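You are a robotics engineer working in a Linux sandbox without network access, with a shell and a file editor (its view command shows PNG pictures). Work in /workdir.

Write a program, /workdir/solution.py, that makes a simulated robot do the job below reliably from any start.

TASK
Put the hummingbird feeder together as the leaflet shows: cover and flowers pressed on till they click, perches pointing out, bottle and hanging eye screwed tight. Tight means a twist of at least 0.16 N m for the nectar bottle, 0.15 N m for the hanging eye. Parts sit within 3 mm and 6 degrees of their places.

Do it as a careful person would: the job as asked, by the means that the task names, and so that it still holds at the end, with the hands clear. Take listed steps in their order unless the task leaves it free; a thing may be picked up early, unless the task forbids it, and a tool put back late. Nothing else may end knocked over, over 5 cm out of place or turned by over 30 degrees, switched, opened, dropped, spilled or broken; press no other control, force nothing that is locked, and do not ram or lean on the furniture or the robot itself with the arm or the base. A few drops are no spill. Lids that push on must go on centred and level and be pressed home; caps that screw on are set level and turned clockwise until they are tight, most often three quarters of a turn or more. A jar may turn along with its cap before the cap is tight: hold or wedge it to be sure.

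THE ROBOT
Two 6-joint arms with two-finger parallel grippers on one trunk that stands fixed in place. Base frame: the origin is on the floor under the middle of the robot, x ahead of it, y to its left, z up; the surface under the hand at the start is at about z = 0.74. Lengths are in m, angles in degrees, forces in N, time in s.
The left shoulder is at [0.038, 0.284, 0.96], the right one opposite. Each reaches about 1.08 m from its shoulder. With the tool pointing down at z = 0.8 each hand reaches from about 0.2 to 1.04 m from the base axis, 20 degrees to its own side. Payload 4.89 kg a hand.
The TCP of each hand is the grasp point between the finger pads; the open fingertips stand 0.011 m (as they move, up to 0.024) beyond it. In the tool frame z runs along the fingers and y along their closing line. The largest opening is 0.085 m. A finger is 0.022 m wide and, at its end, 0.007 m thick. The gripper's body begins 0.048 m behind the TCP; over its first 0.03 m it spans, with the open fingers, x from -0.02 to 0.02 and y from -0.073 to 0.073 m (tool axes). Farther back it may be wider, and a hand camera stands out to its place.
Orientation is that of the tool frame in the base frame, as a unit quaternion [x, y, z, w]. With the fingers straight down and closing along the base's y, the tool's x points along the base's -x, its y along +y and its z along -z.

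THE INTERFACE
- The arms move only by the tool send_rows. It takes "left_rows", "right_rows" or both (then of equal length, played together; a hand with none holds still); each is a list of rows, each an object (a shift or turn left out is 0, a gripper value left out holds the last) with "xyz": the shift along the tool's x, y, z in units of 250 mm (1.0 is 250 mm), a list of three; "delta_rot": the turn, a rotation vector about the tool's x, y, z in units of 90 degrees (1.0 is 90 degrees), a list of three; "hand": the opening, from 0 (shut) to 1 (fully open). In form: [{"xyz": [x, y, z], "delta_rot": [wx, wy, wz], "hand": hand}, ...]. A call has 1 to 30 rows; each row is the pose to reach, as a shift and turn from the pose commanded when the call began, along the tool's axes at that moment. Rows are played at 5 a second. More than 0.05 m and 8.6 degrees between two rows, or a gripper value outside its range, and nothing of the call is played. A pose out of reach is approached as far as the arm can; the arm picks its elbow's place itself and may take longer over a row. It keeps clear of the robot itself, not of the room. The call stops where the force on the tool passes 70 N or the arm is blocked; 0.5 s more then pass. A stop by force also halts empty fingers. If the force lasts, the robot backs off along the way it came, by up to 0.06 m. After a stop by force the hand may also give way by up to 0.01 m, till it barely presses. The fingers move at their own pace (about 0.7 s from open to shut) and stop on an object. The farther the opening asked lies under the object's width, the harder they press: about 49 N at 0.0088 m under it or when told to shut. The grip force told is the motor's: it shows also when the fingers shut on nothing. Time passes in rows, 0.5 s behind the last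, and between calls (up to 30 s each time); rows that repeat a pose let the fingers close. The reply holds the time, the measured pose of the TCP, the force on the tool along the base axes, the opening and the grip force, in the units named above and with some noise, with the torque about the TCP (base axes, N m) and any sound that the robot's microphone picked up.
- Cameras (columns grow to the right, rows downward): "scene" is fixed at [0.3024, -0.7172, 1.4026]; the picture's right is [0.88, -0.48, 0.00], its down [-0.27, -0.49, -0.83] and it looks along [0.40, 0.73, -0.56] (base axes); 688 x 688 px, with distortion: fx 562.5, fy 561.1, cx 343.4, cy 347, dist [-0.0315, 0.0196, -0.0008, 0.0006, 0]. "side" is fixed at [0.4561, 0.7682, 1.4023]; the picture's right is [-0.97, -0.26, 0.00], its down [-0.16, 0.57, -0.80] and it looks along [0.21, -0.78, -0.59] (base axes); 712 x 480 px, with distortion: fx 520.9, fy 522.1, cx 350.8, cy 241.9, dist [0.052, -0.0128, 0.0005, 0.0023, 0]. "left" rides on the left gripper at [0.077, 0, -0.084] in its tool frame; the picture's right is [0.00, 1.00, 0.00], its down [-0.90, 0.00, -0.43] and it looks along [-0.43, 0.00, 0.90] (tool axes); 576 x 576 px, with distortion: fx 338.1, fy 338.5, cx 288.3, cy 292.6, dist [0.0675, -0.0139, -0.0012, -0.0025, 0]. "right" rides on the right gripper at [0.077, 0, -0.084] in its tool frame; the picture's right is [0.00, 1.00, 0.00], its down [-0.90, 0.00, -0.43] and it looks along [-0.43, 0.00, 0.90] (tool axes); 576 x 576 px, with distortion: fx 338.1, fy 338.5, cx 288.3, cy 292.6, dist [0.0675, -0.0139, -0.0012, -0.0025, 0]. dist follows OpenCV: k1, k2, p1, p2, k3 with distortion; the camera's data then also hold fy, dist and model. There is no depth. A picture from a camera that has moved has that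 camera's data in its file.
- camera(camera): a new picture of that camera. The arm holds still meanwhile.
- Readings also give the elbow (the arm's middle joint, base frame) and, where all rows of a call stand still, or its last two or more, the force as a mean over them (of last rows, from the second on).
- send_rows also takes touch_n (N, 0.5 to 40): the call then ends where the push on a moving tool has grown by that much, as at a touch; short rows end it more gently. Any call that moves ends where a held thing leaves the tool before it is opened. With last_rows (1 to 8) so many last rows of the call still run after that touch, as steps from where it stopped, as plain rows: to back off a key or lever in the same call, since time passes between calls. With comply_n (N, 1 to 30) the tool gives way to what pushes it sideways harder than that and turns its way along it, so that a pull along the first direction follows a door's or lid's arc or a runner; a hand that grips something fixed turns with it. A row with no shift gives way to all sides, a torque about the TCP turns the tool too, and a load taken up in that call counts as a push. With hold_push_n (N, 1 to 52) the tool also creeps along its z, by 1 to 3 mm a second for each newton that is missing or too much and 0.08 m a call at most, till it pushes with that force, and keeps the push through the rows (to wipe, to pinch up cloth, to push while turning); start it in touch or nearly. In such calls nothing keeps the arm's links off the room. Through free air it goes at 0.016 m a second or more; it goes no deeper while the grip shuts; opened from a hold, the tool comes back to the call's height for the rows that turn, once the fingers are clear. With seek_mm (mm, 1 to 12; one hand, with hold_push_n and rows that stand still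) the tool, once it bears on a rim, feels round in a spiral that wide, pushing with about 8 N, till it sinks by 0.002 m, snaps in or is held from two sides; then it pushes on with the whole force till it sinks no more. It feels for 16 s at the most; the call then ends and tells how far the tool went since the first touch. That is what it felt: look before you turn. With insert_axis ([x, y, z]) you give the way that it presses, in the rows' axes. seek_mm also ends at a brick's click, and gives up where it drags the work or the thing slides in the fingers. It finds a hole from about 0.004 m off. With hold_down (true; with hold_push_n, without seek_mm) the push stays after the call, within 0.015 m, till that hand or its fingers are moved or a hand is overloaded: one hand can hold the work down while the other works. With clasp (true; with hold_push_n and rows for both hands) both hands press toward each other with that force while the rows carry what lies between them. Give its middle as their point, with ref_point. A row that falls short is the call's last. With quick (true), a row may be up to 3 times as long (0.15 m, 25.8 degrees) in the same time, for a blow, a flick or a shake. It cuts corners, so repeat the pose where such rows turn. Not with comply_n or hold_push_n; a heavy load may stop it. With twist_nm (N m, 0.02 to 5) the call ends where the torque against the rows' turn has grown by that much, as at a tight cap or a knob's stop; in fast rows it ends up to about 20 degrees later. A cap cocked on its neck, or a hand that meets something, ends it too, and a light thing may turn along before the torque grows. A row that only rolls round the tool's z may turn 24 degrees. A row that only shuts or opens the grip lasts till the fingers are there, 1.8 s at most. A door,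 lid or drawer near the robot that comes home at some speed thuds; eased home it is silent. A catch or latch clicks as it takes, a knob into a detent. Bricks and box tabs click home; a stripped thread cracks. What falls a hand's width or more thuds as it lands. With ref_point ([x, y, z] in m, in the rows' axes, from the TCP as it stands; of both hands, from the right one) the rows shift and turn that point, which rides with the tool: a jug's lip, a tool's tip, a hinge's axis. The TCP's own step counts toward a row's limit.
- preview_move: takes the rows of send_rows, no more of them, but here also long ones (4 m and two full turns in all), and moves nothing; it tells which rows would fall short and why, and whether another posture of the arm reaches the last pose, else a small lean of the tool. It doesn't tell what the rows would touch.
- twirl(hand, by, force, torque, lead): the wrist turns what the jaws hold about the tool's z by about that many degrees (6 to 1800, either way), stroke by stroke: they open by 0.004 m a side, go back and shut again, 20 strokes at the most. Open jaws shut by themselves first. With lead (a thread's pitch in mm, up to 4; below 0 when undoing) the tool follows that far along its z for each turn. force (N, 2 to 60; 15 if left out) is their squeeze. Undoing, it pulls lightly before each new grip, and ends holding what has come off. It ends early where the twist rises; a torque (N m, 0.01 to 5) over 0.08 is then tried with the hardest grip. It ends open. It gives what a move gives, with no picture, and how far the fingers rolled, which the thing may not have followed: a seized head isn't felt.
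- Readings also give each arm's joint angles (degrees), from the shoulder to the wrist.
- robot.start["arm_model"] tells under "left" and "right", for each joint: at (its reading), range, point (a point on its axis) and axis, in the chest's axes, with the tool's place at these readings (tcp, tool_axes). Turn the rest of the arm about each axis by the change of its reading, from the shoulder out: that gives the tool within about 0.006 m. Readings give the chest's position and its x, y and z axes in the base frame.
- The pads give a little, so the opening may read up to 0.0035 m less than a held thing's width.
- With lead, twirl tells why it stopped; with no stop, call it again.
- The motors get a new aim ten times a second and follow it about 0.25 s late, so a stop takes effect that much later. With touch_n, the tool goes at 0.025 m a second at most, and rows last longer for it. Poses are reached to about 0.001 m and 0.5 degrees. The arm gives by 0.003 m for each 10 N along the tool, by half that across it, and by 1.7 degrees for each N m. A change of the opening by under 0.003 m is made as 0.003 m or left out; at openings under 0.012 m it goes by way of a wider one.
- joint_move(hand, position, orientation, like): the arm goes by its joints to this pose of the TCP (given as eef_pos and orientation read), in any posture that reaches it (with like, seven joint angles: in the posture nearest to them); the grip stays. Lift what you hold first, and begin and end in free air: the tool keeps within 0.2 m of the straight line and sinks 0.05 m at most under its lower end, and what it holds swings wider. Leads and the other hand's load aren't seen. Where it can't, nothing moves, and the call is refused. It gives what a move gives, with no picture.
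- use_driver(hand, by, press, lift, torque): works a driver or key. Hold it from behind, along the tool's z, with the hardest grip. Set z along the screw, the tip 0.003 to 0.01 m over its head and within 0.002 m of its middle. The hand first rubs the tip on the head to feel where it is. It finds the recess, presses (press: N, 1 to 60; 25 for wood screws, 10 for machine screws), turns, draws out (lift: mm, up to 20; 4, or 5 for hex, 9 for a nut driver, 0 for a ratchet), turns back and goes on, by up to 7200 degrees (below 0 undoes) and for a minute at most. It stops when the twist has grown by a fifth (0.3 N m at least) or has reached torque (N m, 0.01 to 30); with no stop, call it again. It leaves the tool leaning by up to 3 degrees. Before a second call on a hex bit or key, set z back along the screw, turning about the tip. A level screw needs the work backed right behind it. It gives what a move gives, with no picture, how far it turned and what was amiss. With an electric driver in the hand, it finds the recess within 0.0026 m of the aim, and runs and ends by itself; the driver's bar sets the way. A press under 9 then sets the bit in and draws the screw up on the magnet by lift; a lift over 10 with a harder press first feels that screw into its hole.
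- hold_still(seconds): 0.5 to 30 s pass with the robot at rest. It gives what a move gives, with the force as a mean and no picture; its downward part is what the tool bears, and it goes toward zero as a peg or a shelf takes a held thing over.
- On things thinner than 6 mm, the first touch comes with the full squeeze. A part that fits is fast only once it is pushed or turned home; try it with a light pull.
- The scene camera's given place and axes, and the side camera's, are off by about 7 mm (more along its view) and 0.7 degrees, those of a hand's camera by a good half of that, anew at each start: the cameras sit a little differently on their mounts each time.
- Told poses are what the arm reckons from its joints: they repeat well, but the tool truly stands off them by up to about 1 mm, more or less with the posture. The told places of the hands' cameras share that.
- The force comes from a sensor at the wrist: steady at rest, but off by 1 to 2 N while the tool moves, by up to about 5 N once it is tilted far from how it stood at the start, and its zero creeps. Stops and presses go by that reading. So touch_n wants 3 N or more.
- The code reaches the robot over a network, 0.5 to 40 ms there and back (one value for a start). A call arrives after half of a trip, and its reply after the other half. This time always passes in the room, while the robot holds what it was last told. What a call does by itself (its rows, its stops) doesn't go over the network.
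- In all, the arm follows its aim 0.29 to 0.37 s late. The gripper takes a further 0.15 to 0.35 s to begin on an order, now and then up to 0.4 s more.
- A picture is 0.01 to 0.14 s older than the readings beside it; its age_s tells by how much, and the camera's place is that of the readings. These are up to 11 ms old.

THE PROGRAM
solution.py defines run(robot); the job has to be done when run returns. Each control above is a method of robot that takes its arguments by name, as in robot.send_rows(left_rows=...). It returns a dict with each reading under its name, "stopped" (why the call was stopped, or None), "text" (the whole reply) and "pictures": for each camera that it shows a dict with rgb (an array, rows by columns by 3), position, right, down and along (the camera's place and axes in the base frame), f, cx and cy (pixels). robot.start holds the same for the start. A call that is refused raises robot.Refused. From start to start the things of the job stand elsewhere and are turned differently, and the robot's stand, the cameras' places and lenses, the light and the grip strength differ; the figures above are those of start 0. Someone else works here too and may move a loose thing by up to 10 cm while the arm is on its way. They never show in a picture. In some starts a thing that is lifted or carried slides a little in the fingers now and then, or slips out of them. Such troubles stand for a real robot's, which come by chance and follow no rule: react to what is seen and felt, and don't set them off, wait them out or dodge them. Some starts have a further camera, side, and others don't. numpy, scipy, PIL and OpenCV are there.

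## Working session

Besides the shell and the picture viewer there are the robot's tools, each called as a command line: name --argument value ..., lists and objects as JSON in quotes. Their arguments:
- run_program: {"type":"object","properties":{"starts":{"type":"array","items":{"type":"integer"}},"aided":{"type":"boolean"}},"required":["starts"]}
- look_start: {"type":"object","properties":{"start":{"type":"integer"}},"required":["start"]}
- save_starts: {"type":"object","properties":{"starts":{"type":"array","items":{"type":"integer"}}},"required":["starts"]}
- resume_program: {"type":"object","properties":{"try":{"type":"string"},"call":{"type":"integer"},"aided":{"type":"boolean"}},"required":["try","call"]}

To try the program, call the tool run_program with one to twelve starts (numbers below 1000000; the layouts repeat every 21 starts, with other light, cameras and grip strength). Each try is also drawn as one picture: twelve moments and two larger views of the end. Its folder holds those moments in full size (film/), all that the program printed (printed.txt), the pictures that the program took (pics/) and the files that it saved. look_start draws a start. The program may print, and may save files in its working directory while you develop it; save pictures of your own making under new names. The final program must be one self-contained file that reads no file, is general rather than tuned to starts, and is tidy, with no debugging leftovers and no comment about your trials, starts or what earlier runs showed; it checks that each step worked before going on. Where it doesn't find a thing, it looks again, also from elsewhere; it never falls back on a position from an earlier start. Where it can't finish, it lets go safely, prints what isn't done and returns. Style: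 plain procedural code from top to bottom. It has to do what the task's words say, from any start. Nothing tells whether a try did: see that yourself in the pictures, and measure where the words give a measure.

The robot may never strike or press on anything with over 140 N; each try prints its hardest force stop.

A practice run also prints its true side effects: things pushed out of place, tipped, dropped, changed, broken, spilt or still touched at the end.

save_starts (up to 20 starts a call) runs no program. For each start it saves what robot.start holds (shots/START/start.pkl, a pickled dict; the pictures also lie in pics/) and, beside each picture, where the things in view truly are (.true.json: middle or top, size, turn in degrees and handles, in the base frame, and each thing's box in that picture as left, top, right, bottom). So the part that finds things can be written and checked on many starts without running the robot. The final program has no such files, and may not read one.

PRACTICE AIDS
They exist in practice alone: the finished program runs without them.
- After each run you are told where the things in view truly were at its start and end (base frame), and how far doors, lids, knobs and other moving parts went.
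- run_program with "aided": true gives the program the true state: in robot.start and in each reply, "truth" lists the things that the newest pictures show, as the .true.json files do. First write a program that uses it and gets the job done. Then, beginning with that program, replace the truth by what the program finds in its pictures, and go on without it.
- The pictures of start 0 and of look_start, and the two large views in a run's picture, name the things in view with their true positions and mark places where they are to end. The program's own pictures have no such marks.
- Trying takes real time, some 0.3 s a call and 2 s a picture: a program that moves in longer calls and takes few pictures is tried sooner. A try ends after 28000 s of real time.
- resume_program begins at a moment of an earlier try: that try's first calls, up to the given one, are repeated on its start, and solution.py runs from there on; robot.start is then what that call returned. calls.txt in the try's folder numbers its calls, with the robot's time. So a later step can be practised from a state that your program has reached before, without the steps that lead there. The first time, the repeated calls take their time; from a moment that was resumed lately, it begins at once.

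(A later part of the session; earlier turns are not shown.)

```bash
cd /workdir; cat src/d_plan.py
```

```text
def survey(yaw=0):
    """Pictures of the whole work top, by each hand for its own side."""
    return [view for hand in HANDS for x, y in ((620, 340), (900, 340), (900, 110), (620, 110))
            for view in look_at(hand, np.array([x, y * SIDE[hand], TABLE]), 370, yaw)]


def look_round(point):
    """Looks at a place from three sides."""
    hand = next(iter(held), "left" if point[1] > 0 else "right")
    known, spot = list(things), (0, -0.23 if held else 0)
    take_stock([view for yaw in (-100, 0, 100) for view in look_at(hand, point, 250, yaw, spot)])
    for thing in things:
        thing["studied"] |= all(thing is not other for other in known)


def look_again(thing):
    """Drops what is known of a thing and looks for it where it was."""
    forget(thing)
    look_round(np.r_[middle_of(thing["kind"], thing["pose"])[:2], TABLE + 10])


def find(kind, count=1):
    """The loose things of a kind, after looking all over the table again if too few are known."""
    for yaw in (0, 50, -50):
        if len(loose(kind)) < count:
            take_stock(survey(yaw))
    if not loose(kind):
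        raise RuntimeError(f"no {kind} is to be seen")
    return loose(kind)


def follow(thing, views):
    """Measures a thing afresh. If it isn't there as it was, looks for it close by and tells so."""
    pose, score = settle(apart_from_others(views, thing), thing["kind"], thing["pose"])
    if score > (0.6 if thing["kind"] == "bottle" else 0.72):
        set_pose(thing, pose)
        return True
    look_again(thing)
    return False


def calibrate(hand):
    """Finds how a hand's camera sits on its mount, from pictures of one large part from near and far and all sides."""
    for _ in range(3):
        thing = min(loose("basin") + loose("cover") or find("basin"),
                    key=lambda thing: norm(thing["pose"][:2, 3] - (500, 100 * SIDE[hand])) - 100 * (thing["kind"] == "basin"))
        kind, point = thing["kind"], middle_of(thing["kind"], thing["pose"])
        views = [view for yaw, distance, spot in ((-135, 170, (0, -0.3)), (-90, 310, (-0.1, -0.4)), (-45, 170, (0.25, -0.3)),
                                                  (45, 170, (0, -0.3)), (90, 310, (0.1, -0.4)), (135, 170, (-0.25, -0.3)))
                 for view in look_at(hand, point, distance, yaw, spot)]
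        pose = fit(views, kind, lying(kind, -UP, turn_of(thing["pose"])[2], point, TABLE), FLAT, calibrate=True)
        scores = [likeness([view], kind, pose)[0] for view in views]
        if len(scores) > 3 and np.median(scores) > 0.85 and min(scores) > 0.6:
            set_pose(thing, pose)
            return
        world["mount error"][hand] = np.eye(4)
        take_stock(views[-1:])
    raise RuntimeError(f"the {hand} camera's pictures don't agree")


# ---------------------------------------------------------------- choosing grips and places

def leaning_pinch(width, height, past, lean):
    """The tool's pose whose pads lie on the z axis and reach down to a height."""
    side = -1 if lean < 0 else 1
    corner = shift(side * ((11 + past) * min(abs(lean), 90) / 90 - 11), 0, height)
    return corner @ turn(y=-lean) @ shift(x=11 * side) @ DOWN @ shift(z=-fingertip(width))


def pinches(kind):
    """Tool poses in a part's own frame that pinch it, each with its width and whether it holds a low end."""
    found = [(turn(z=yaw) @ shift(y=radius) @ leaning_pinch(width, height, past, lean), width, False, abs(lean))
             for width, height, past, radius, yaws, leans in PINCHES[kind] for lean in leans for yaw in yaws]
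    found += [(end @ turn(z=yaw) @ leaning_pinch(width, -height, past, lean), width, True, abs(lean))
              for width, height, past, end, yaws, leans in LOW_PINCHES.get(kind, []) for lean in leans for yaw in yaws]
    return [dict(zip(("pose", "width", "low", "lean"), pinch)) for pinch in found]


def rough_pinches(thing):
    """Pinches from above that hold a thing as it lies, well enough to carry it to a better place."""
    kind, found = thing["kind"], []
    points, middle = placed(thing["pose"], SKIN[kind]), middle_of(kind, thing["pose"])
    floor = max(points[:, 2].min() + 2, points[:, 2].max() - 40)
    heading = max(thing["pose"][:2, 0], thing["pose"][:2, 2], key=norm)
    for yaw in np.degrees(np.arctan2(heading[1], heading[0])) + ALL_ROUND:
        for lean in LEANS + (-55, 55):
            for offset in range(-36, 37, 9):
                frame = shift(*middle[:2], floor + 11 * abs(np.sin(np.radians(lean)))) @ turn(z=yaw) @ shift(x=offset)
                frame = frame @ turn(y=lean) @ DOWN
                local = placed(inv(frame), points)
                local = local[(np.abs(local[:, 0]) < 13) & (local[:, 2] < 2)]
                if len(local) and 3 < np.ptp(local[:, 1]) < WIDE - 16:
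                    low, high = local[:, 1].min(), local[:, 1].max()
                    spots = np.array([local[np.abs(local[:, 1] - side) < 0.7].mean(0) for side in (low, high)])
                    skew = angle_between(spots[1] - spots[0], (0, 1, 0))
                    if skew < 15 and np.abs(spots[:, 0]).max() < 8 and spots[:, 2].max() < -2:
                        pose = inv(thing["pose"]) @ frame @ shift(0, (low + high) / 2, -fingertip(high - low))
                        found.append({"pose": pose, "width": high - low, "low": False, "lean": 30 + skew + abs(offset) / 2})
    return found


def backed(tool, height):
    """The tool drawn back along its fingers till it is so much higher."""
    return tool @ shift(z=height / min(tool[2, 2], -0.5))


def posture(hand, tool):
    """What it costs that the tool leans, that the wrist is rolled, that the camera looks flatly and that it failed so before."""
    roll = angle_between(-tool[:3, 0], outward(hand, tool[:3, 3]))
    sight = angle_between(tool[:3, :3] @ (-77, 0, 170), -UP)
    failures = sum(norm(pose[:3, 3] - tool[:3, 3]) < 30 and pose[:3, 0] @ tool[:3, 0] > 0.6 for pose in world["in vain"])
    return angle_between(tool[:3, 2], -UP) + 0.04 * roll + 0.5 * max(0.0, sight - 35) + 30 * failures


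def obstacles(but):
    return [placed(thing["pose"], SKIN[thing["kind"]]) for thing in things if thing is not but]


def strain(hand, tool, start, width, opening, clouds):
    """What it costs to come to a pose from a start: little room and a stretched arm. Infinite if it can't be done."""
    corners = placed(tool, np.vstack([hand_points(width), hand_points(opening)]))
    if corners[:, 2].min() < TABLE + 0.8:
        return np.inf
    # The leaflet leans back somewhere behind the parts.
    cost = max(0.0, (corners[:, 0] - 0.45 * (corners[:, 2] - TABLE)).max() - max(980, tool[0, 3] + 12))
    boxes = np.vstack([hand_boxes(opening), hand_boxes(width)[:1]])
    way = between(tool, start, 18.0)
    for points in clouds:
        points = points[norm(points - tool[:3, 3], axis=1) < 230]
        if len(points):
            gap = min(hand_gap(pose, boxes, points) for pose in [tool] + way)
            if gap < 1.2:
                return np.inf
            cost += 3 * max(0.0, 9 - gap)
    points = np.vstack(clouds + [np.zeros((1, 3))])
    for pose in (shift(z=25) @ tool, tool, start):
        angles = arm_angles(hand, pose)
        if angles is None:
            return np.inf
        joints = np.vstack([arm_pose(hand, angles)[1][2:], placed(pose, 150 * -UP)])
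        links = np.vstack([np.linspace(a, b, 7) for a, b in zip(joints, joints[1:])])
        if links[:, 2].min() < TABLE + 75 or cKDTree(links).query(points, distance_upper_bound=72)[0].min() < 72:
            return np.inf
        cost += 0.4 * max(0.0, 35 - angles[2])
    top, angles = overhead(hand, start)
    if angles is None or any(hand_gap(pose, boxes, points) < 8 for pose in between(start, top, 30.0)):
        return np.inf
    return cost


def plan_place(hand, thing, grip, width, goals):
    """The cost and the number of the goal at which a part, so gripped, is best put down."""
    clouds = obstacles(thing)
    tools = [goal @ inv(grip) for goal in goals]
    best = (np.inf, None)
    for bound, k in sorted((posture(hand, tool), k) for k, tool in enumerate(tools)):
        if bound > min(best[0] - 12, 85):
            break
        cost = bound + strain(hand, tools[k], shift(z=45) @ tools[k], width, width + 8, clouds)
        if cost < best[0] and not bumps(thing, goals[k]):
            best = (cost, k)
    return best


def bumps(thing, pose):
    """Whether a part, lowered to a pose, would meet a loose thing other than the basin."""
    own = placed(pose, SKIN[thing["kind"]])
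    others = np.vstack([placed(other["pose"], SKIN[other["kind"]]) for other in things if other is not thing
                        and "seat" not in other and other["kind"] not in ("basin", "base")] + [np.zeros((1, 3))])
    others = others[others[:, 2] > own[:, 2].min() - 5]
    return len(others) > 0 and cKDTree(own[:, :2]).query(others[:, :2], distance_upper_bound=5)[0].min() < 5


def plan_meeting(giver, thing, giving, width):
    """The taker's pinch and the part's pose at which the hands meet in a V, low over a free spot, or None."""
    taker, options = OTHER[giver], []
    own = placed(giving, np.vstack([hand_points(width, 5), hand_points(width + 12, 5)]))
    for pinch in pinches(thing["kind"]):
        spread = angle_between(giving[:3, 2], pinch["pose"][:3, 2])
        if not pinch["low"] and 55 < spread < 170:
            alike = abs(giving[:3, 1] @ pinch["pose"][:3, 1])
            options.append((pinch["lean"] + 25 * alike + 0.3 * abs(spread - 90), pinch))
    spots, clouds, tries = (free_spot(thing, 130), (640, 0)), obstacles(thing), 0
    for _, pinch in sorted(options, key=lambda option: option[0]):
        taking = pinch["pose"]
        boxes = np.vstack([hand_boxes(pinch["width"]), hand_boxes(pinch["width"] + 18)])
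        if tries == 8 or min(hand_gap(taking @ shift(z=-back), boxes, own) for back in (0, 15, 30)) < 3:
            continue
        tries += 1
        across, down = giving[:3, 2] - taking[:3, 2], giving[:3, 2] + taking[:3, 2]
        frame = np.eye(4)
        frame[1, :3], frame[2, :3] = -SIDE[giver] * across / norm(across), -down / norm(down)
        frame[0, :3] = np.cross(frame[1, :3], frame[2, :3])
        for spot, lift, pitch in product(spots, (15, 90), (0, -25, 20)):
            pose = shift(*spot, TABLE) @ turn(y=pitch) @ frame @ shift(*-(giving[:3, 3] + taking[:3, 3]) / 2)
            pose = shift(z=lift + max(shortfall(giver, pose @ giving), shortfall(taker, pose @ taking))) @ pose
            if all(strain(hand, pose @ tool, pose @ tool @ shift(z=-100), width, width + 18, clouds) < 20
                   for hand, tool in ((giver, giving), (taker, taking))):
                return pinch, pose
    return None


def plan_pick(choice, hands, goals, near=None):
    """The best thing to pick up, with hand, pinch and opening, or None. Poses like near are preferred.

    The pinch lets the thing be put at one of the goals; with no goals, it only has to hold.
    """
    kind, options = choice[0]["kind"], []
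    for thing in choice:
        for pinch in pinches(kind) + ([] if goals else rough_pinches(thing)):
            tool = thing["pose"] @ pinch["pose"]
            if tool[2, 2] < -0.5:
                extra = (50 if pinch["low"] else pinch["lean"]) + (0 if near is None else 0.1 * norm(turn_of(inv(near) @ tool)))
                options += [(posture(hand, tool) + extra, hand, thing, pinch, tool) for hand in hands]
    clouds = {id(thing): obstacles(thing) for thing in choice}
    least, best, failed = np.inf, None, []
    for bound, hand, thing, pinch, tool in sorted(options, key=lambda option: option[0]):
        if bound > least - 2:
            break
        width, own = pinch["width"], placed(thing["pose"], SKIN[kind])
        if failed.count((hand, pinch["lean"])) > 1 or arm_angles(hand, tool) is None:
            continue
        if hand_gap(tool, hand_boxes(width + 8)[1:], own) < 1:
            continue
        cost, play = min((bound + 16 - play + strain(hand, tool, backed(tool, 68), width, width + play, clouds[id(thing)]), play)
                         for play in (16, 9))
        if cost < least - 2:
            if not goals or (plan_meeting(hand, thing, pinch["pose"], width) if pinch["low"] else
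                             plan_place(hand, thing, inv(pinch["pose"]), width, goals)[1] is not None):
                least, best = cost, (hand, thing, pinch, width + play)
            elif pinch["low"]:
                failed.append((hand, pinch["lean"]))
    return best


def free_spot(thing, wanted):
    """The place within easy reach of both arms that has most room round it, up to the room wanted."""
    spots = np.array([(x, y) for x in range(560, 781, 10) for y in range(-200, 201, 10)] + [thing["pose"][:2, 3]])
    room = np.full(len(spots), float(wanted))
    for other in things:
        if other is not thing:
            gaps = cKDTree(placed(other["pose"], SKIN[other["kind"]])[:, :2]).query(spots)[0]
            room = np.minimum(room, gaps - (25 if other["kind"] in ("bottle", "moat", "eye") else 0))
    worth = room - 0.08 * norm(spots - (640, 0), axis=1)
    worth[-1] += 8 if 560 < spots[-1, 0] < 780 and abs(spots[-1, 1]) < 200 else -np.inf
    return spots[worth.argmax()]
```

```bash
cd /workdir; cat src/e_do.py
```

```text
# ---------------------------------------------------------------- picking and placing

def take(hand, thing, width):
    """Shuts the fingers on a thing, gently on the thin moat, and tells whether they hold it."""
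    opening = set_fingers(hand, width - 5 if thing["kind"] == "moat" else 0)
    if not max(width - 4, 0.8) < opening < width + 3.5:
        return False
    thing["grip"], thing["width"] = inv(tool_of(hand)) @ thing["pose"], opening
    held[hand], world["slipped"] = thing, False
    return True


def release(hand, play=8):
    set_fingers(hand, held[hand]["width"] + play)
    del held.pop(hand)["grip"]


def still_held(hand):
    """Whether the hand holds its part. One that has slipped out is looked for."""
    if hand in held and (world["slipped"] or opening_of(hand) < max(held[hand]["width"] - 3.5, 0.8)):
        thing = held.pop(hand)
        move(hand, shift(z=shortfall(hand, tool_of(hand))) @ tool_of(hand))
        look_again(thing)
    return hand in held


def measure_grip(hand, views, slack=0.05, slide=4.0):
    """Measures how a part sits in the fingers. It may be off by slack, and have slid down and swung between the pads."""
    thing, tool = held[hand], tool_of(hand)
    sideways = np.cross(tool[:3, 1], UP) / norm(np.cross(tool[:3, 1], UP))
    axes = np.c_[sideways, tool[:3, 1], np.cross(sideways, tool[:3, 1])]
    pivot = placed(tool, (fingertip(thing["width"]) - 6) * UP)
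    spread = (slack, 0.3 + slack, slide, 0.1 + slack, 1.5, 1 + slack)
    pose = fit(apart_from_others(views, thing), thing["kind"], thing["pose"], spread, axes, pivot)
    thing["pose"], thing["grip"] = pose, inv(tool) @ pose


def close_in(plan, goals):
    """Brings the open hand over the thing of a plan and looks again. Gives the plan for how it lies now, or None."""
    for _ in range(4):
        hand, thing, pinch, opening = plan
        aimed = thing["pose"] @ pinch["pose"]
        if not travel(hand, backed(aimed, 68), opening):
            return None
        views = [look(hand)]
        if not follow(thing, views):
            return None
        take_stock(views)
        plan = plan_pick([thing], [hand], goals, aimed)
        if plan is None:
            return None
        tool = thing["pose"] @ plan[2]["pose"]
        if norm(tool[:3, 3] - aimed[:3, 3]) < 20 and norm(turn_of(inv(aimed) @ tool)) < 25:
            return plan
    return None


def grasp(hand, thing, pinch, opening):
    """Lowers the open fingers round a thing, takes it and lifts it. If that fails, looks for it again and tells so."""
    tool = thing["pose"] @ pinch["pose"]
    send(hand, between(tool_of(hand), backed(tool, 62)) + [backed(tool, 45), backed(tool, 32), backed(tool, 32)], opening)
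    move(hand, tool, step=4.0, touch_n=8)
    if norm(tool_of(hand)[:3, 3] - tool[:3, 3]) > 3 or not take(hand, thing, pinch["width"]):
        set_fingers(hand, opening)
        move(hand, backed(tool, 68))
        look_again(thing)
        return False
    thing["lay"] = -thing["pose"][2, :3]
    move(hand, shift(z=25) @ tool, step=10.0)
    return True


def pick(kind, goals, count=1):
    """Picks up a loose part so that it can be put at one of the goals. Gives the hand that holds it, or None.

    A part that lies too far off or too awkwardly for that is carried to a free spot instead.
    """
    for thing in find(kind, count):
        if kind in ("flower", "perch") and thing["pose"][2, 2] < 0.999 and not thing["studied"]:
            look_again(thing)
    choice = find(kind)
    plan = plan_pick(choice, HANDS, goals)
    if plan is None:
        goals, world["in vain"] = [], []
        plan = plan_pick(choice, HANDS, goals)
    if plan is None:
        for thing in choice:
            look_again(thing)
        return None
    aimed = plan[1]["pose"] @ plan[2]["pose"]
    plan = close_in(plan, goals)
    if plan is None or not grasp(*plan):
        world["in vain"].append(aimed)
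        return None
    hand, _, pinch, _ = plan
    if not goals:
        put_down(hand)
    if not still_held(hand):
        return None
    return hand_over(hand) if pinch["low"] else hand


def hand_over(giver):
    """Passes a part to the other hand, which takes it by its top. Gives that hand, or None."""
    taker, thing = OTHER[giver], held[giver]
    for _ in range(3):
        meeting = plan_meeting(giver, thing, inv(thing["grip"]), thing["width"])
        if meeting is None:
            break
        pinch, pose = meeting
        opening = pinch["width"] + 18
        travel(giver, pose @ inv(thing["grip"]))
        if not still_held(giver):
            return None
        travel(taker, thing["pose"] @ pinch["pose"] @ shift(z=-100), opening, alone=False)
        move(taker, thing["pose"] @ pinch["pose"] @ shift(z=-60))
        measure_grip(giver, [look(taker), look(giver)], 2)
        tool = thing["pose"] @ pinch["pose"]
        move(taker, tool @ shift(z=-45))
        arrived = move(taker, tool, step=5.0, touch_n=8)
        if arrived and opening_of(giver) > thing["width"] - 3.5:
            del held[giver]
            grip, width = thing["grip"], thing["width"]
            if take(taker, thing, pinch["width"]):
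                set_fingers(giver, width + 12)
                move(giver, tool_of(giver) @ shift(z=-80), step=20.0)
                if not still_held(taker):
                    return None
                measure_grip(taker, [look(taker)], 1)
                return taker
            held[giver], thing["grip"] = thing, grip
            set_fingers(taker, opening)
        move(taker, tool @ shift(z=-80))
        if not still_held(giver):
            return None
    put_down(giver)
    return None


def lower(hand, goal, step, past=4.0):
    """Lowers the held part till it touches or is so far past the goal. Gives its height over the goal."""
    thing = held[hand]
    way = goal[:3, 3] - thing["pose"][:3, 3]
    end = shift(*way) @ tool_of(hand)
    send(hand, [shift(z=z) @ end for z in np.arange(-way[2] - 2, -past, -step)], touch_n=4)
    return thing["pose"][2, 3] - goal[2, 3]


def leave(hand):
    """Lets go and lifts the open hand off."""
    release(hand)
    move(hand, shift(z=45) @ tool_of(hand), step=15.0)


def put_down(hand, goals=None):
    """Sets the held part down at one of the goals, or on a free spot, as it lay before or upright."""
    thing = held[hand]
    if goals is None:
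        spot = free_spot(thing, 110)
        goals = [lying(thing["kind"], down, yaw, spot, TABLE) for down in (thing["lay"], -UP) for yaw in ALL_ROUND]
    k = plan_place(hand, thing, thing["grip"], thing["width"], goals)[1]
    goal = goals[k or 0]
    if not travel(hand, shift(z=15) @ goal @ inv(thing["grip"])):
        goal = shift(z=TABLE - placed(thing["pose"], SKIN[thing["kind"]])[:, 2].min()) @ thing["pose"]
    if still_held(hand):
        lower(hand, goal, 2.0)
        leave(hand)
        thing["pose"], thing["studied"] = goal, False


def foundation():
    """The basin, with its cover once that is on."""
    return find("base" if "base" in world["kinds"] else "basin")[-1]


def open_seats(kind):
    """The seats that are still empty, with every turn that the part may have in them."""
    seats = [seat for seat in SEATS[kind]
             if all(norm(seat[:3, 3] - thing["seat"][:3, 3]) > 5 for thing in mounted(kind))]
    yaws = {"perch": [0], "cover": [0, 90, 180, 270]}.get(kind, ALL_ROUND)
    return [seat @ turn(z=yaw) for seat in seats for yaw in yaws]


def insert(hand):
    """Lowers the held part into its seat, aiming a little beside it in turn if it meets the rim. Gives the seat, or None.

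    The camera sees the eye only edge-on and can't tell how far it hangs out of the fingers. That is
    felt first, on the top of the stud and well beside the hole.
    """
    thing = held[hand]
    kind = thing["kind"]
    rim, free = ENTRY[kind]
    seats, slide = open_seats(kind), 4.0
    pace = 2.0 if kind in ("cover", "bottle") else 1.2
    beside = [(0, 3.7)] if kind == "eye" else []
    nudges = beside + [(0, 0), (0, 0), (1, 0), (-1, 0), (0, 1), (0, -1), (2, 0), (-2, 0), (1, 1), (-1, -1), (1, -1), (-1, 1)]
    for _ in range(len(nudges)):
        base = foundation()
        k = plan_place(hand, thing, thing["grip"], thing["width"], [base["pose"] @ seat for seat in seats])[1]
        if k is None:
            return None
        seat, tool = seats[k], base["pose"] @ seats[k] @ inv(thing["grip"])
        spot = (0, -0.25) if kind in ("flower", "perch") else (0, -0.45)
        travel(hand, facing(hand, shift(*-tool[:3, 3]) @ tool, base["pose"][:3, 3] + 30 * UP, 170 + 0.9 * seat[2, 3], spot))
        if not still_held(hand):
            return None
        views = [look(hand)]
        measure_grip(hand, views, slide=slide)
        if not follow(base, views):
            world["in vain"].append(tool)
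            if not still_held(hand) or not loose(base["kind"]):
                return None
            continue
        nudge = nudges.pop(0)
        goal = shift(*pace * (nudge[0] * np.cross(tool[:3, 1], UP) + nudge[1] * tool[:3, 1])) @ base["pose"] @ seat
        if travel(hand, shift(z=rim + 9) @ goal @ inv(thing["grip"])):
            # The thin moat isn't pushed onto its seat: it slides down the last bit by itself.
            height = lower(hand, goal, 1.2, -1.5 if kind == "moat" else 4.0)
            if nudge in beside or beside and height > rim + 1:
                thing["grip"] = inv(tool_of(hand)) @ shift(z=np.clip(rim - height, -9, 6)) @ thing["pose"]
                slide = 0.05
            elif height < rim - 0.55 * (rim - free):
                return seat if still_held(hand) else None
        move(hand, shift(z=20) @ tool_of(hand), step=10.0)
        if not still_held(hand):
            return None
    return None


# ---------------------------------------------------------------- pressing and screwing

def press_home(hand, kind, pose):
    """Presses a part with the fingertips till it clicks. Tells whether it is home."""
    opening, height = (46, 12) if kind == "cover" else (0, 22.3)
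    tools = [pose @ shift(z=height + fingertip(opening)) @ turn(z=yaw) @ DOWN for yaw in ALL_ROUND]
    tools.sort(key=lambda tool: norm(turn_of(inv(tool_of(hand)) @ tool)))
    tool = next((tool for tool in tools if arm_angles(hand, tool) is not None), None)
    if tool is None or not travel(hand, shift(z=22) @ tool, opening):
        return False
    rest = load_on(hand)
    send(hand, [shift(z=z) @ tool for z in np.arange(20, -4, -2.0)], touch_n=5)
    depth = 0.0
    while not world["clicked"] and (load_on(hand) - rest)[0] < 50 and depth < 34 and tool_of(hand)[2, 3] > tool[2, 3] - 3:
        depth += 4
        if not send(hand, [shift(z=-4) @ tool_of(hand)] * 2):
            break
    home = abs(tool_of(hand)[2, 3] - tool[2, 3]) < 3 and (world["clicked"] or (load_on(hand) - rest)[0] > 48)
    move(hand, shift(z=depth / 2 + 40) @ tool_of(hand), step=15.0)
    return home


def bear_down(hand, force, rest):
    """Sets the downward push; the arm is the spring."""
    for _ in range(4):
        missing = force - (load_on(hand) - rest)[0]
        if abs(missing) > 3:
            send(hand, [shift(z=-missing / 2.3) @ tool_of(hand)] * 2)


def screw_by(hand, angle, pitch, **options):
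    """Turns the held part clockwise about its axis and follows its thread."""
    tool, axis = tool_of(hand), held[hand]["pose"][:3, 3]
    turns = list(np.linspace(0, angle, int(np.ceil(abs(angle) / 8)) + 1)[1:]) + [angle]
    return send(hand, [shift(z=-pitch * a / 360) @ about(axis, turn(z=-a)) @ tool for a in turns], **options)


def tighten(hand, rest):
    """Turns on in small steps, under a growing push, till the twist is enough. Gives the twist that was reached."""
    twist = 0.0
    for force in range(30, 48):
        if twist < TIGHT:
            bear_down(hand, force, rest)
            screw_by(hand, 2.5, 0)
            twist = max(twist, (load_on(hand) - rest)[1])
    return twist


def regrip(hand):
    """Lets go of the part that is being screwed on, rolls the wrist back and takes it again from straight above.

    Tells whether it was still there. If not, it is looked for.
    """
    thing = held[hand]
    kind = thing["kind"]
    (width, height), (_, stroke, clear, _) = PINCHES[kind][0][:2], THREADS[kind]
    release(hand, clear - thing["width"])
    foot = np.r_[thing["pose"][:2, 3], TABLE + SEATS[kind][0][2, 3] + ENTRY[kind][1]]
    thing["pose"] = shift(*foot) @ turn_onto(thing["pose"][:3, 2], UP) @ shift(*-thing["pose"][:3, 3]) @ thing["pose"]
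    tool = tool_of(hand)
    level = shift(*foot + (height + fingertip(width)) * UP) @ turn_onto(tool[:3, 2], -UP) @ shift(*-tool[:3, 3]) @ tool
    send(hand, between(tool, level) + [level @ turn(z=-a) for a in np.r_[np.linspace(0, stroke, 11), stroke]])
    if take(hand, thing, width):
        return True
    set_fingers(hand, clear)
    move(hand, shift(z=70) @ tool_of(hand))
    look_again(thing)
    return False


def screw_tight(hand):
    """Screws the held part on, stroke by stroke. The push keeps the feeder from turning along. Tells whether it is tight.

    A part that binds at once sits askew: it is turned back out.
    """
    pitch, _, _, most = THREADS[held[hand]["kind"]]
    turned = 0.0
    while turned < most:
        rest, roll = load_on(hand), roll_of(hand)
        bear_down(hand, 20, rest)
        ran_free = screw_by(hand, np.clip(125 - roll, 8, 230), pitch, twist_nm=0.08)
        binds = not ran_free or (load_on(hand) - rest)[1] > 0.1
        twist = tighten(hand, rest) if binds else 0.0
        stroke = roll_of(hand) - roll
        turned += stroke
        bear_down(hand, 0, rest)
        if twist > 0.2:
            if turned < 120:
                screw_by(hand, -turned - 10, pitch)
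            return turned >= 120
        if stroke < 4 or roll_of(hand) > 60 and not regrip(hand):
            break
    return False


# ---------------------------------------------------------------- the steps

def seat_likeness(views, thing):
    return likeness(views, thing["kind"], fit(views, thing["kind"], thing["pose"], (1, 1, 0.5, 3, 3, 20)))


def inspect(hand):
    """Looks at the feeder from as many sides as it takes to see all that was pushed on. What is gone is looked for."""
    views, doubtful = [], mounted("flower") + mounted("perch") + mounted("moat")
    distance, spot = (280, (0, 0)) if mounted("bottle") else (220, (0, -0.23))
    for yaw in (0, 140, -140, 70, -70):
        base = foundation()
        views += look_at(hand, base["pose"][:3, 3] + 30 * UP, distance, yaw, spot)
        if not follow(base, views):
            views = []
        doubtful = [thing for thing in doubtful if seat_likeness(views[-1:], thing)[0] < 0.5]
        if not doubtful:
            return
    for thing in doubtful:
        if seat_likeness(views, thing)[1] > 0.8:
            forget(thing)
    look_round(foundation()["pose"][:3, 3])


def site_basin():
    """Stands the basin where both arms reach it and the perches will have room."""
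    for _ in range(6):
        basin = foundation()
        spot = free_spot(basin, 150)
        if norm(spot - basin["pose"][:2, 3]) < 25:
            return
        goals = [shift(*spot, TABLE) @ turn(z=yaw) for yaw in ALL_ROUND]
        hand = pick("basin", goals)
        if hand:
            put_down(hand, goals)
            views = look_at(hand, np.r_[spot, TABLE], 260)
            take_stock(views)
    raise RuntimeError("the basin can't be stood where there is room")


def turn_basin_frame():
    """The basin is round: its frame is turned so that the perches will point where there is most room."""
    basin = foundation()
    others = cKDTree(np.vstack(obstacles(basin))[:, :2])
    bars = np.vstack([placed(seat, SKIN["perch"]) for seat in SEATS["perch"]])
    basin["pose"] = max((shift(*basin["pose"][:3, 3]) @ turn(z=yaw) for yaw in range(0, 90, 10)),
                        key=lambda pose: others.query(placed(pose, bars)[:, :2])[0].min())


def join_cover(hand, cover):
    """From now on the basin and its cover are one thing, the base, provided that a picture shows them so."""
    base, kinds = foundation(), world["kinds"]
    base["kind"], base["pose"] = "base", cover["pose"] @ inv(SEATS["cover"][0])
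    world["kinds"] = kinds - {"basin", "cover"} | {"base"}
    if not follow(base, look_at(hand, base["pose"][:3, 3], 220)) and not loose("base"):
        world["kinds"] = kinds


def mount(kind):
    """One go at fetching a part and fixing it in its seat."""
    if kind == "cover":
        site_basin()
        turn_basin_frame()
    goals = [foundation()["pose"] @ seat for seat in open_seats(kind)]
    hand = pick(kind, goals, missing().count(kind))
    if hand is None:
        return
    thing, world["clicked"] = held[hand], False
    seat = insert(hand)
    if seat is None or kind in THREADS and not screw_tight(hand):
        if hand in held:
            put_down(hand)
            look_again(thing)
        return
    leave(hand)
    world["in vain"] = []
    thing["seat"] = seat @ SAG if kind == "perch" else seat
    thing["pose"] = foundation()["pose"] @ thing["seat"]
    if kind in ("cover", "flower") and not any(press_home(hand, kind, thing["pose"]) for _ in range(2)):
        look_again(thing)
    elif kind == "cover":
        forget(thing)
        join_cover(hand, thing)
    else:
        inspect(hand)


def begin(robot):
    things.clear()
    held.clear()
    chest = shift(*1000 * np.array(robot.start["chest position"]))
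    chest[:3, :3] = np.array(robot.start["chest axes"]).T
    world.update({"robot": robot, "reply": robot.start, "chest": chest, "arms": {}, "clicked": False, "slipped": False,
                  "in vain": [], "kinds": set(SHAPES) - {"base"}, "mount error": {hand: np.eye(4) for hand in HANDS}})
    world["mount"] = inv(tool_of("left")) @ camera_pose(robot.start["pictures"]["left"])
    for hand in HANDS:
        model = robot.start["arm_model"][hand]
        arm = {name: np.delete(np.array(model[name], float), 2, axis=0) for name in ("at", "range", "point", "axis")}
        arm["point"] *= 1000
        arm["axis"] /= norm(arm["axis"], axis=1, keepdims=True)
        arm["tool"] = shift(*1000 * np.array(model["tcp"]))
        arm["tool"][:3, :3] = np.array(model["tool_axes"]).T
        world["arms"][hand] = arm


def run(robot):
    begin(robot)
    try:
        views = survey()
        for hand in HANDS:
            take_stock([view for view in views if view["hand"] == hand], ["red"])
        for hand in reversed(HANDS):
            calibrate(hand)
        things.clear()
        take_stock(views)
        for kind in SEATS:
            find(kind, len(SEATS[kind]))
        site_basin()
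        for hand in HANDS:
            calibrate(hand)
        for _ in range(40):
            if missing():
                mount(missing()[0])
    except (RuntimeError, robot.Refused) as trouble:
        print(f"Stopped: {trouble}.")
        for hand in list(held):
            put_down(hand)
    print(f"Not mounted: {', '.join(missing())}." if missing() else "The feeder is put together.")
    for hand in HANDS:
        park(hand)
```

```bash
cd /workdir; cat p3.py; cat ed.py; cat dbg.py; cat lg.sh; ls runs | tail -30
```

```text
# reach: rough or proper pinch at the edges of the table
import sys,time
from tr import *
load(0)
for kind,down in (('basin',-UP),('cover',-UP),('flower',-UP),('perch',-UP),('bottle',(1,0,0)),('moat',-UP),('eye',(0,.99,.14))):
    out=[]
    for p in ((1000,0),(1040,0),(1080,0),(1000,-300),(1040,-300),(1000,450),(1050,450),(900,560),(480,0),(480,-500)):
        n=0
        for yaw in (0,50,100):
            things.clear()
            th={'kind':kind,'pose':lying(kind,down,yaw,p,TABLE),'studied':True}; things.append(th)
            if yaw and kind in('basin','moat','flower'): continue
            plan=plan_pick([th],HANDS,[])
            out.append('+' if plan else '-')
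        out.append(f'{p} ')
    print(kind,''.join(out),flush=True)
def sub(p,a,b):
    s=open(p).read(); assert s.count(a)>=1,(p,a); open(p,'w').write(s.replace(a,b))
def swap(p,a,b,new):
    s=open(p).read(); i=s.index(a); j=s.index(b,i+1) if b else len(s); open(p,'w').write(s[:i]+new+s[j:])
A,B,C,D,E=['/workdir/src/'+n+'.py' for n in ('a_shapes','b_arm','c_see','d_plan','e_do')]


# ================================================================ debugging harness
import pickle, time, copy, traceback
DBG = {"n": 0, "depth": 0, "views": [], "calls": [], "states": {}, "truth": {}, "t0": time.process_time()}
np.set_printoptions(precision=1, suppress=True, linewidth=200)
NAMES = {'nectar basin': 'basin', 'feeder cover': 'cover', 'feeding flower': 'flower', 'perch': 'perch', 'nectar bottle': 'bottle',
         'ant moat': 'moat', 'hanging eye': 'eye', 'flower holder': 'flower holder', 'bottle holder': 'bottle holder'}


def say(*a):
    print(f"[{DBG['n']}|{world['reply']['clock']:.0f}s]" + " " * DBG["depth"], *a, file=DBG.setdefault("log", None) or DBG.__setitem__("log", open("trace.txt", "w")) or DBG["log"], flush=True)


def brief(x):
    if isinstance(x, dict) and "kind" in x:
        return f"<{x['kind']} {middle_of(x['kind'], x['pose'])} z{np.round(x['pose'][:3, 2], 2).tolist()}>"
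    if isinstance(x, dict) and "width" in x:
        return f"pinch(w{x['width']:.0f} low{int(x['low'])} l{x['lean']:.0f})"
    if isinstance(x, np.ndarray):
        return str(x[:3, 3]) if x.shape == (4, 4) else str(x)
    if isinstance(x, (list, tuple)):
        return "(" + " ".join(brief(y) for y in x) + ")" if len(x) <= 4 and not (x and isinstance(x[0], dict) and "rgb" in x[0]) and not (x and isinstance(x[0], np.ndarray)) else f"#{len(x)}"
    if isinstance(x, float):
        return f"{x:.2f}"
    return str(x)


def versus(thing):
    kind = thing["kind"]
    truth = [t for t in DBG["truth"] if NAMES.get(t["name"]) == ("basin" if kind == "base" else kind)]
    if not truth:
        return ""
    mine = placed(thing["pose"], 14 * UP) if kind == "base" else middle_of(kind, thing["pose"])
    t = min(truth, key=lambda t: norm(np.array(t["centre"]) * 1000 - mine))
    return f" err{mine - np.array(t['centre']) * 1000} tilt{t['tilt']} yaw{t['yaw']}"


class Spy:
    def __init__(self, robot):
        self.robot, self.start, self.Refused = robot, robot.start, robot.Refused

    def __getattr__(self, name):
        def call(**kw):
            if DBG["n"] > 900:
                raise KeyError("too many calls")
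            reply = getattr(self.robot, name)(**kw)
            DBG["n"] += 1
            if reply.get("truth"):
                DBG["truth"] = reply["truth"]
            if name == "camera":
                hand = kw["camera"]
                DBG["views"].append({"n": DBG["n"], "hand": hand, "tool": tool_of(hand) if hand in HANDS else None, "opening": opening_of(hand) if hand in HANDS else None,
                                     "truth": reply.get("truth"), "things": copy.deepcopy(things), "error": copy.deepcopy(world["mount error"]),
                                     "kinds": set(world["kinds"]), "stack": [f.name for f in traceback.extract_stack()[-14:-2] if f.name not in ("inner", "<listcomp>")]})
            else:
                DBG["calls"].append({"n": DBG["n"], "kw": kw, "reply": {k: v for k, v in reply.items() if k not in ("pictures", "truth")}})
                notes = [l for l in reply["text"].splitlines() if not l.startswith(("left_", "right_", "clock", "chest"))]
                if (reply["stopped"] and "touch_n" not in kw and "twist_nm" not in kw) or any("heard" in l for l in notes):
                    say("   !!", reply["stopped"], [l for l in notes if "heard" in l])
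            return reply
        return call


def trace(name, before=False, after=None):
    plain = globals()[name]

    def inner(*a, **k):
        if before:
            say(name, *map(brief, a))
            DBG["depth"] += 1
        try:
            out = plain(*a, **k)
        finally:
            DBG["depth"] -= before
        say(("/" + name) if before else name + " " + " ".join(map(brief, a)), "->", brief(out), after(*a) if after else "")
        return out
    globals()[name] = inner


def snapshot():
    DBG["states"][DBG["n"]] = copy.deepcopy(({k: v for k, v in world.items() if k not in ("robot", "reply")}, things, held))


def listing(*a):
    return "".join(f"\n        {brief(t)} {t.get('score', 0):.2f}{versus(t)}" for t in things)


for name in ("pick", "hand_over", "put_down", "insert", "press_home", "screw_tight", "inspect", "site_basin", "survey", "look_round"):
    trace(name, True)
trace("calibrate", True, lambda h: f"{world['mount error'][h][:3, 3]} {np.round(turn_of(world['mount error'][h]), 2).tolist()}")
plain_plan = plan_pick


def plan_pick(choice, hands, goals, near=None):
    t = time.process_time()
    plan = plain_plan(choice, hands, goals, near)
    if near is None or plan is None:
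        say("plan_pick", len(choice), len(goals), brief(plan), f"{time.process_time() - t:.1f}s")
    return plan


trace("follow", False, lambda t, v: f"like{np.round(likeness(v, t['kind'], t['pose']), 2).tolist()}" + versus(t))
trace("take", False, lambda h, t, w: f"opening {opening_of(h):.1f}")
trace("add", False, lambda t: f"{t['score']:.2f}" + versus(t))
trace("forget")
trace("lower", False, lambda h, *a: f"load{np.round(load_on(h), 2).tolist()}")
trace("screw_by", False, lambda h, *a: f"load{np.round(load_on(h), 3).tolist()} z{tool_of(h)[2, 3]:.1f} roll{roll_of(h):.0f}")
plain_measure = measure_grip


def measure_grip(hand, views, *a, **k):
    old = held[hand]["grip"]
    plain_measure(hand, views, *a, **k)
    t = held[hand]
    say("measure_grip", t["kind"], "moved", middle_of(t["kind"], t["grip"]) - middle_of(t["kind"], old), turn_of(t["grip"] @ inv(old)),
        np.round(likeness(views, t["kind"], t["pose"]), 2).tolist(), versus(t))


plain_mount, plain_run, plain_begin = mount, run, begin


def mount(kind):
    snapshot()
    say("=== MOUNT", kind, f"cpu {time.process_time() - DBG['t0']:.0f}", listing() if kind == "cover" else "")
    plain_mount(kind)


def run(robot):
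    try:
        plain_run(Spy(robot))
        say("end", f"cpu {time.process_time() - DBG['t0']:.0f}")
    finally:
        pickle.dump({k: DBG[k] for k in ("views", "calls", "states")} | {"start": {k: v for k, v in robot.start.items()}}, open("meta.pkl", "wb"))


plain_sits = seat_likeness


def seat_likeness(views, thing):
    like = plain_sits(views, thing)
    if like[1] > 0.1 and like[0] < 0.65:
        say("sits", brief(thing), np.round(like, 2).tolist())
    return like
#!/bin/bash
# lg.sh run start [from-call] [to-call]: the trace, shortened
f=/workdir/runs/$(printf %03d $1)_start$2/trace.txt; [ -f $f ] || f=$(dirname $f)/printed.txt
awk -v a=${3:-0} -v b=${4:-99999} '{ if (match($0,/^\[[0-9]+/)) n=substr($0,2,RLENGTH-1)+0; if (n>=a && n<=b) print }' $f | grep -v -e '^        <' -e '/pick -> [lr]' -e '/survey' -e '/look_round' -e '/put_down' -e '\] *pick ' -e '\] *insert ' -e '\] *press_home ' -e '\] *inspect' -e '/inspect' -e '\] *calibrate' | sed -E 's/ z\[-?0\.0[0-9]?, -?0\.0[0-9]?, 1\.0\]//g; s/ #1 / /; s/ tilt0//; s/ yaw-?[0-9.]+//; s/ +/ /g; s/\[ /[/g; s/ \]/]/g; s/np\.float64//g' | cut -c1-170
028_start3
028_start5
028_start6
028_start9
029_start10
029_start11
029_start13
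029_start15
029_start2
029_start4
029_start5
029_start6
029_start7
029_start8
030_start11
030_start12
030_start14
030_start16
030_start17
030_start18
030_start19
030_start20
030_start25
030_start28
030_start31
030_start34
031_start31
032_start31
033_start31
034_start0
```

```bash
cd /workdir; cat p1.py; cat rp.py; ./lg.sh 030 18 | head -80
```

```text
import sys,time
from tr import *
def sim(s,verbose=True,perturb=None):
    load(s); out=[]; ok=True
    def do(kind,goals,seats=None):
        t=time.time()
        plan=plan_pick(loose(kind),HANDS,goals)
        if plan is None:
            rough=plan_pick(loose(kind),HANDS,None)
            if rough:
                hand,thing,pinch,op=rough; tool=thing['pose']@pinch['pose']; sp=free_spot(thing,110)
                gs=[lying(kind,-thing['pose'][2,:3],yaw,sp,TABLE+2) for yaw in ALL_ROUND]
                c,k=plan_place(hand,thing,inv(pinch['pose']),pinch['width'],gs)
                out.append(f"[fetch {kind} {middle_of(kind,thing['pose']).round()} l{angle_between(tool[:3,2],-UP):.0f} w{pinch['width']:.0f} q{pinch['lean']:.0f} -> {sp} {k}]")
                if k is not None:
                    thing['pose']=shift(z=-2)@gs[k]; plan=plan_pick(loose(kind),HANDS,goals)
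        if plan is None:
            out.append(f'{kind}:NONE({time.time()-t:.0f}s)'); return None,loose(kind)[0]
        hand,thing,pinch,op=plan
        tool=thing['pose']@pinch['pose']
        txt=f"{kind[:2]}:{hand[0]},l{angle_between(tool[:3,2],-UP):.0f},p{op-pinch['width']:.0f}"
        if pinch['low']:
            m=plan_meeting(hand,thing,pinch['pose'],pinch['width']); hand=OTHER[hand]; pinch=m[0]; txt+='>'+str(middle_of(kind,m[1]).round().astype(int).tolist()).replace(' ','')
        c,k=plan_place(hand,thing,inv(pinch['pose']),pinch['width'],goals)
        out.append(txt+f",c{c:.0f}"+(f",{time.time()-t:.1f}s" if time.time()-t>1.5 else ''))
        return k,thing
    basin=foundation(); spot=free_spot(basin,150)
    room=min(cKDTree(c[:,:2]).query(spot)[0] for c in obstacles(basin))
    out.append(f'{basin["pose"][:2,3].round()}->{spot.round()} room {room:.0f}')
    if norm(spot-basin['pose'][:2,3])>=25:
        goals=[shift(*spot,TABLE)@turn(z=y) for y in ALL_ROUND]
        k,th=do('basin',goals); basin['pose']=goals[k or 0]
    turn_basin_frame()
    for kind in ["cover"] + ["flower"] * 4 + ["perch"] * 4 + ["bottle", "moat", "eye"]:
        seats=open_seats(kind); base=foundation()
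        k,th=do(kind,[base['pose']@x for x in seats])
        if k is None: ok=False;k=0
        th['seat']=seats[k]; th['pose']=base['pose']@seats[k]
        if kind=='cover':
            forget(th); base['kind']='base'; base['pose']=th['pose']@inv(SEATS['cover'][0]); world['kinds']=world['kinds']-{'basin','cover'}|{'base'}
    print(s,'OK' if ok else 'FAIL',' '.join(out),flush=True)
if __name__=='__main__':
    for s in map(int,sys.argv[1:]): sim(s)
# replay helpers
import glob,json,pickle,copy,numpy as np
from PIL import Image
from tr import *
def meta(n,s=None):
    d=glob.glob(f'/workdir/runs/{n:03d}_start'+('*' if s is None else str(s)))[0]
    m=pickle.load(open(d+'/meta.pkl','rb')); m['dir']=d
    files=sorted((f[:-4] for f in glob.glob(d+'/pics/*.png')),key=lambda f:int(f.split('/')[-1].split('_')[0]))
    for v,f in zip(m['views'],files[len(files)-len(m['views']):]): v['file']=f; assert f.endswith(v['hand'])
    if 'arm_model' in m['start']: begin(Fake(m['start']))
    return m
def picture(m,v):
    f=v['file']
    p=json.load(open(f+'.json')); p['rgb']=np.array(Image.open(f+'.png').convert('RGB'))
    return p
def view(m,v,state=False):
    if isinstance(v,int): v=[x for x in m['views'] if x['n']==v][0]
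    if state:
        things[:]=copy.deepcopy(v['things']); world['mount error']=copy.deepcopy(v['error']); world['kinds']=set(v['kinds'])
    out=read_picture(v['hand'],picture(m,v),v['tool'],v['opening']); out['n']=v['n']; out['truth']=v['truth']
    return out
def draw(v,ths=None,crop=None,zoom=1):
    im=np.clip(v['rgb'],0,255).astype(np.uint8)
    x0,y0,x1,y1=crop or (0,0,im.shape[1],im.shape[0])
    im=cv2.resize(im[y0:y1,x0:x1],None,fx=zoom,fy=zoom,interpolation=cv2.INTER_CUBIC)
    for t in (things if ths is None else ths):
        if placed(inv(camera_of(v)),t['pose'][:3,3])[2]<40: continue
        for c,pieces in SHAPES[t['kind']].items():
            m=paint([(p-(x0,y0)+.5)*zoom-.5 for p in outlines(v,pieces,t['pose'])],im.shape[:2]).astype(np.uint8)
            cv2.drawContours(im,cv2.findContours(m,cv2.RETR_EXTERNAL,cv2.CHAIN_APPROX_NONE)[0],-1,(0,0,255),1)
    cv2.putText(im,str(v.get('n','')),(4,16),0,.5,(255,0,255),1)
    return im
def sheet(ims,name,cols=4,size=None):
    if size: ims=[cv2.resize(i,(size,size),interpolation=cv2.INTER_AREA) for i in ims]
    h=max(i.shape[0] for i in ims);w=max(i.shape[1] for i in ims)
    out=np.zeros((h*((len(ims)+cols-1)//cols),w*min(cols,len(ims)),3),np.uint8)
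    for k,i in enumerate(ims): out[k//cols*h:k//cols*h+i.shape[0],k%cols*w:k%cols*w+i.shape[1]]=i
    Image.fromarray(out).save('/workdir/v/'+name+'.png')
def residual_image(v,kind,pose,size=520,gate=4):
    col=COLOUR[kind]
    px=project(v,placed(pose,np.vstack(SHAPES[kind][col])))
    lo,hi=px.min(0)-10,px.max(0)+10; c=(lo+hi)/2; r=(hi-lo).max()/2; z=size/(2*r)
    M=np.array([[z,0,size/2-z*c[0]],[0,z,size/2-z*c[1]]])
    im=cv2.warpAffine(np.clip(v['rgb']*1.2,0,255).astype(np.uint8),M,(size,size),flags=cv2.INTER_CUBIC)
    for colour in SHAPES[kind].keys()&v['edges'].keys():
        g,a,p=outline_gaps(v,colour,SHAPES[kind][colour],pose,gate)
        q=project(v,p)@M[:,:2].T+M[:,2]
        for gi,ai,qi in zip(g,a,q):
            cv2.line(im,tuple(qi.round().astype(int)),tuple((qi+ai*gi*15).round().astype(int)),(0,0,255) if gi>0 else (0,255,255),1)
    cv2.putText(im,str(v.get('n','')),(4,16),0,.5,(255,0,255),1)
    return im
def mask_image(v):
    mk=np.full(v['rgb'].shape,200,np.uint8)
    for c,rgb in (('red',(255,0,0)),('pink',(255,130,255)),('wood',(160,90,0)),('yellow',(255,255,0)),('green',(0,255,0))): mk[v['masks'][c]]=rgb
    mk[v['hidden']]//=2
    return mk
def show(n,calls,masks=False,size=440,cols=4,s=None):
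    m=meta(n,s); ims=[]
    for c in calls:
        c=min((v['n'] for v in m['views']),key=lambda k:abs(k-c))
        v=view(m,c,True); ims.append(draw(v))
        if masks: ims.append(mask_image(v))
    sheet(ims,'a',cols,size)awk: fatal: cannot open file `/workdir/runs/024_start18/printed.txt' for reading: No such file or directory
```

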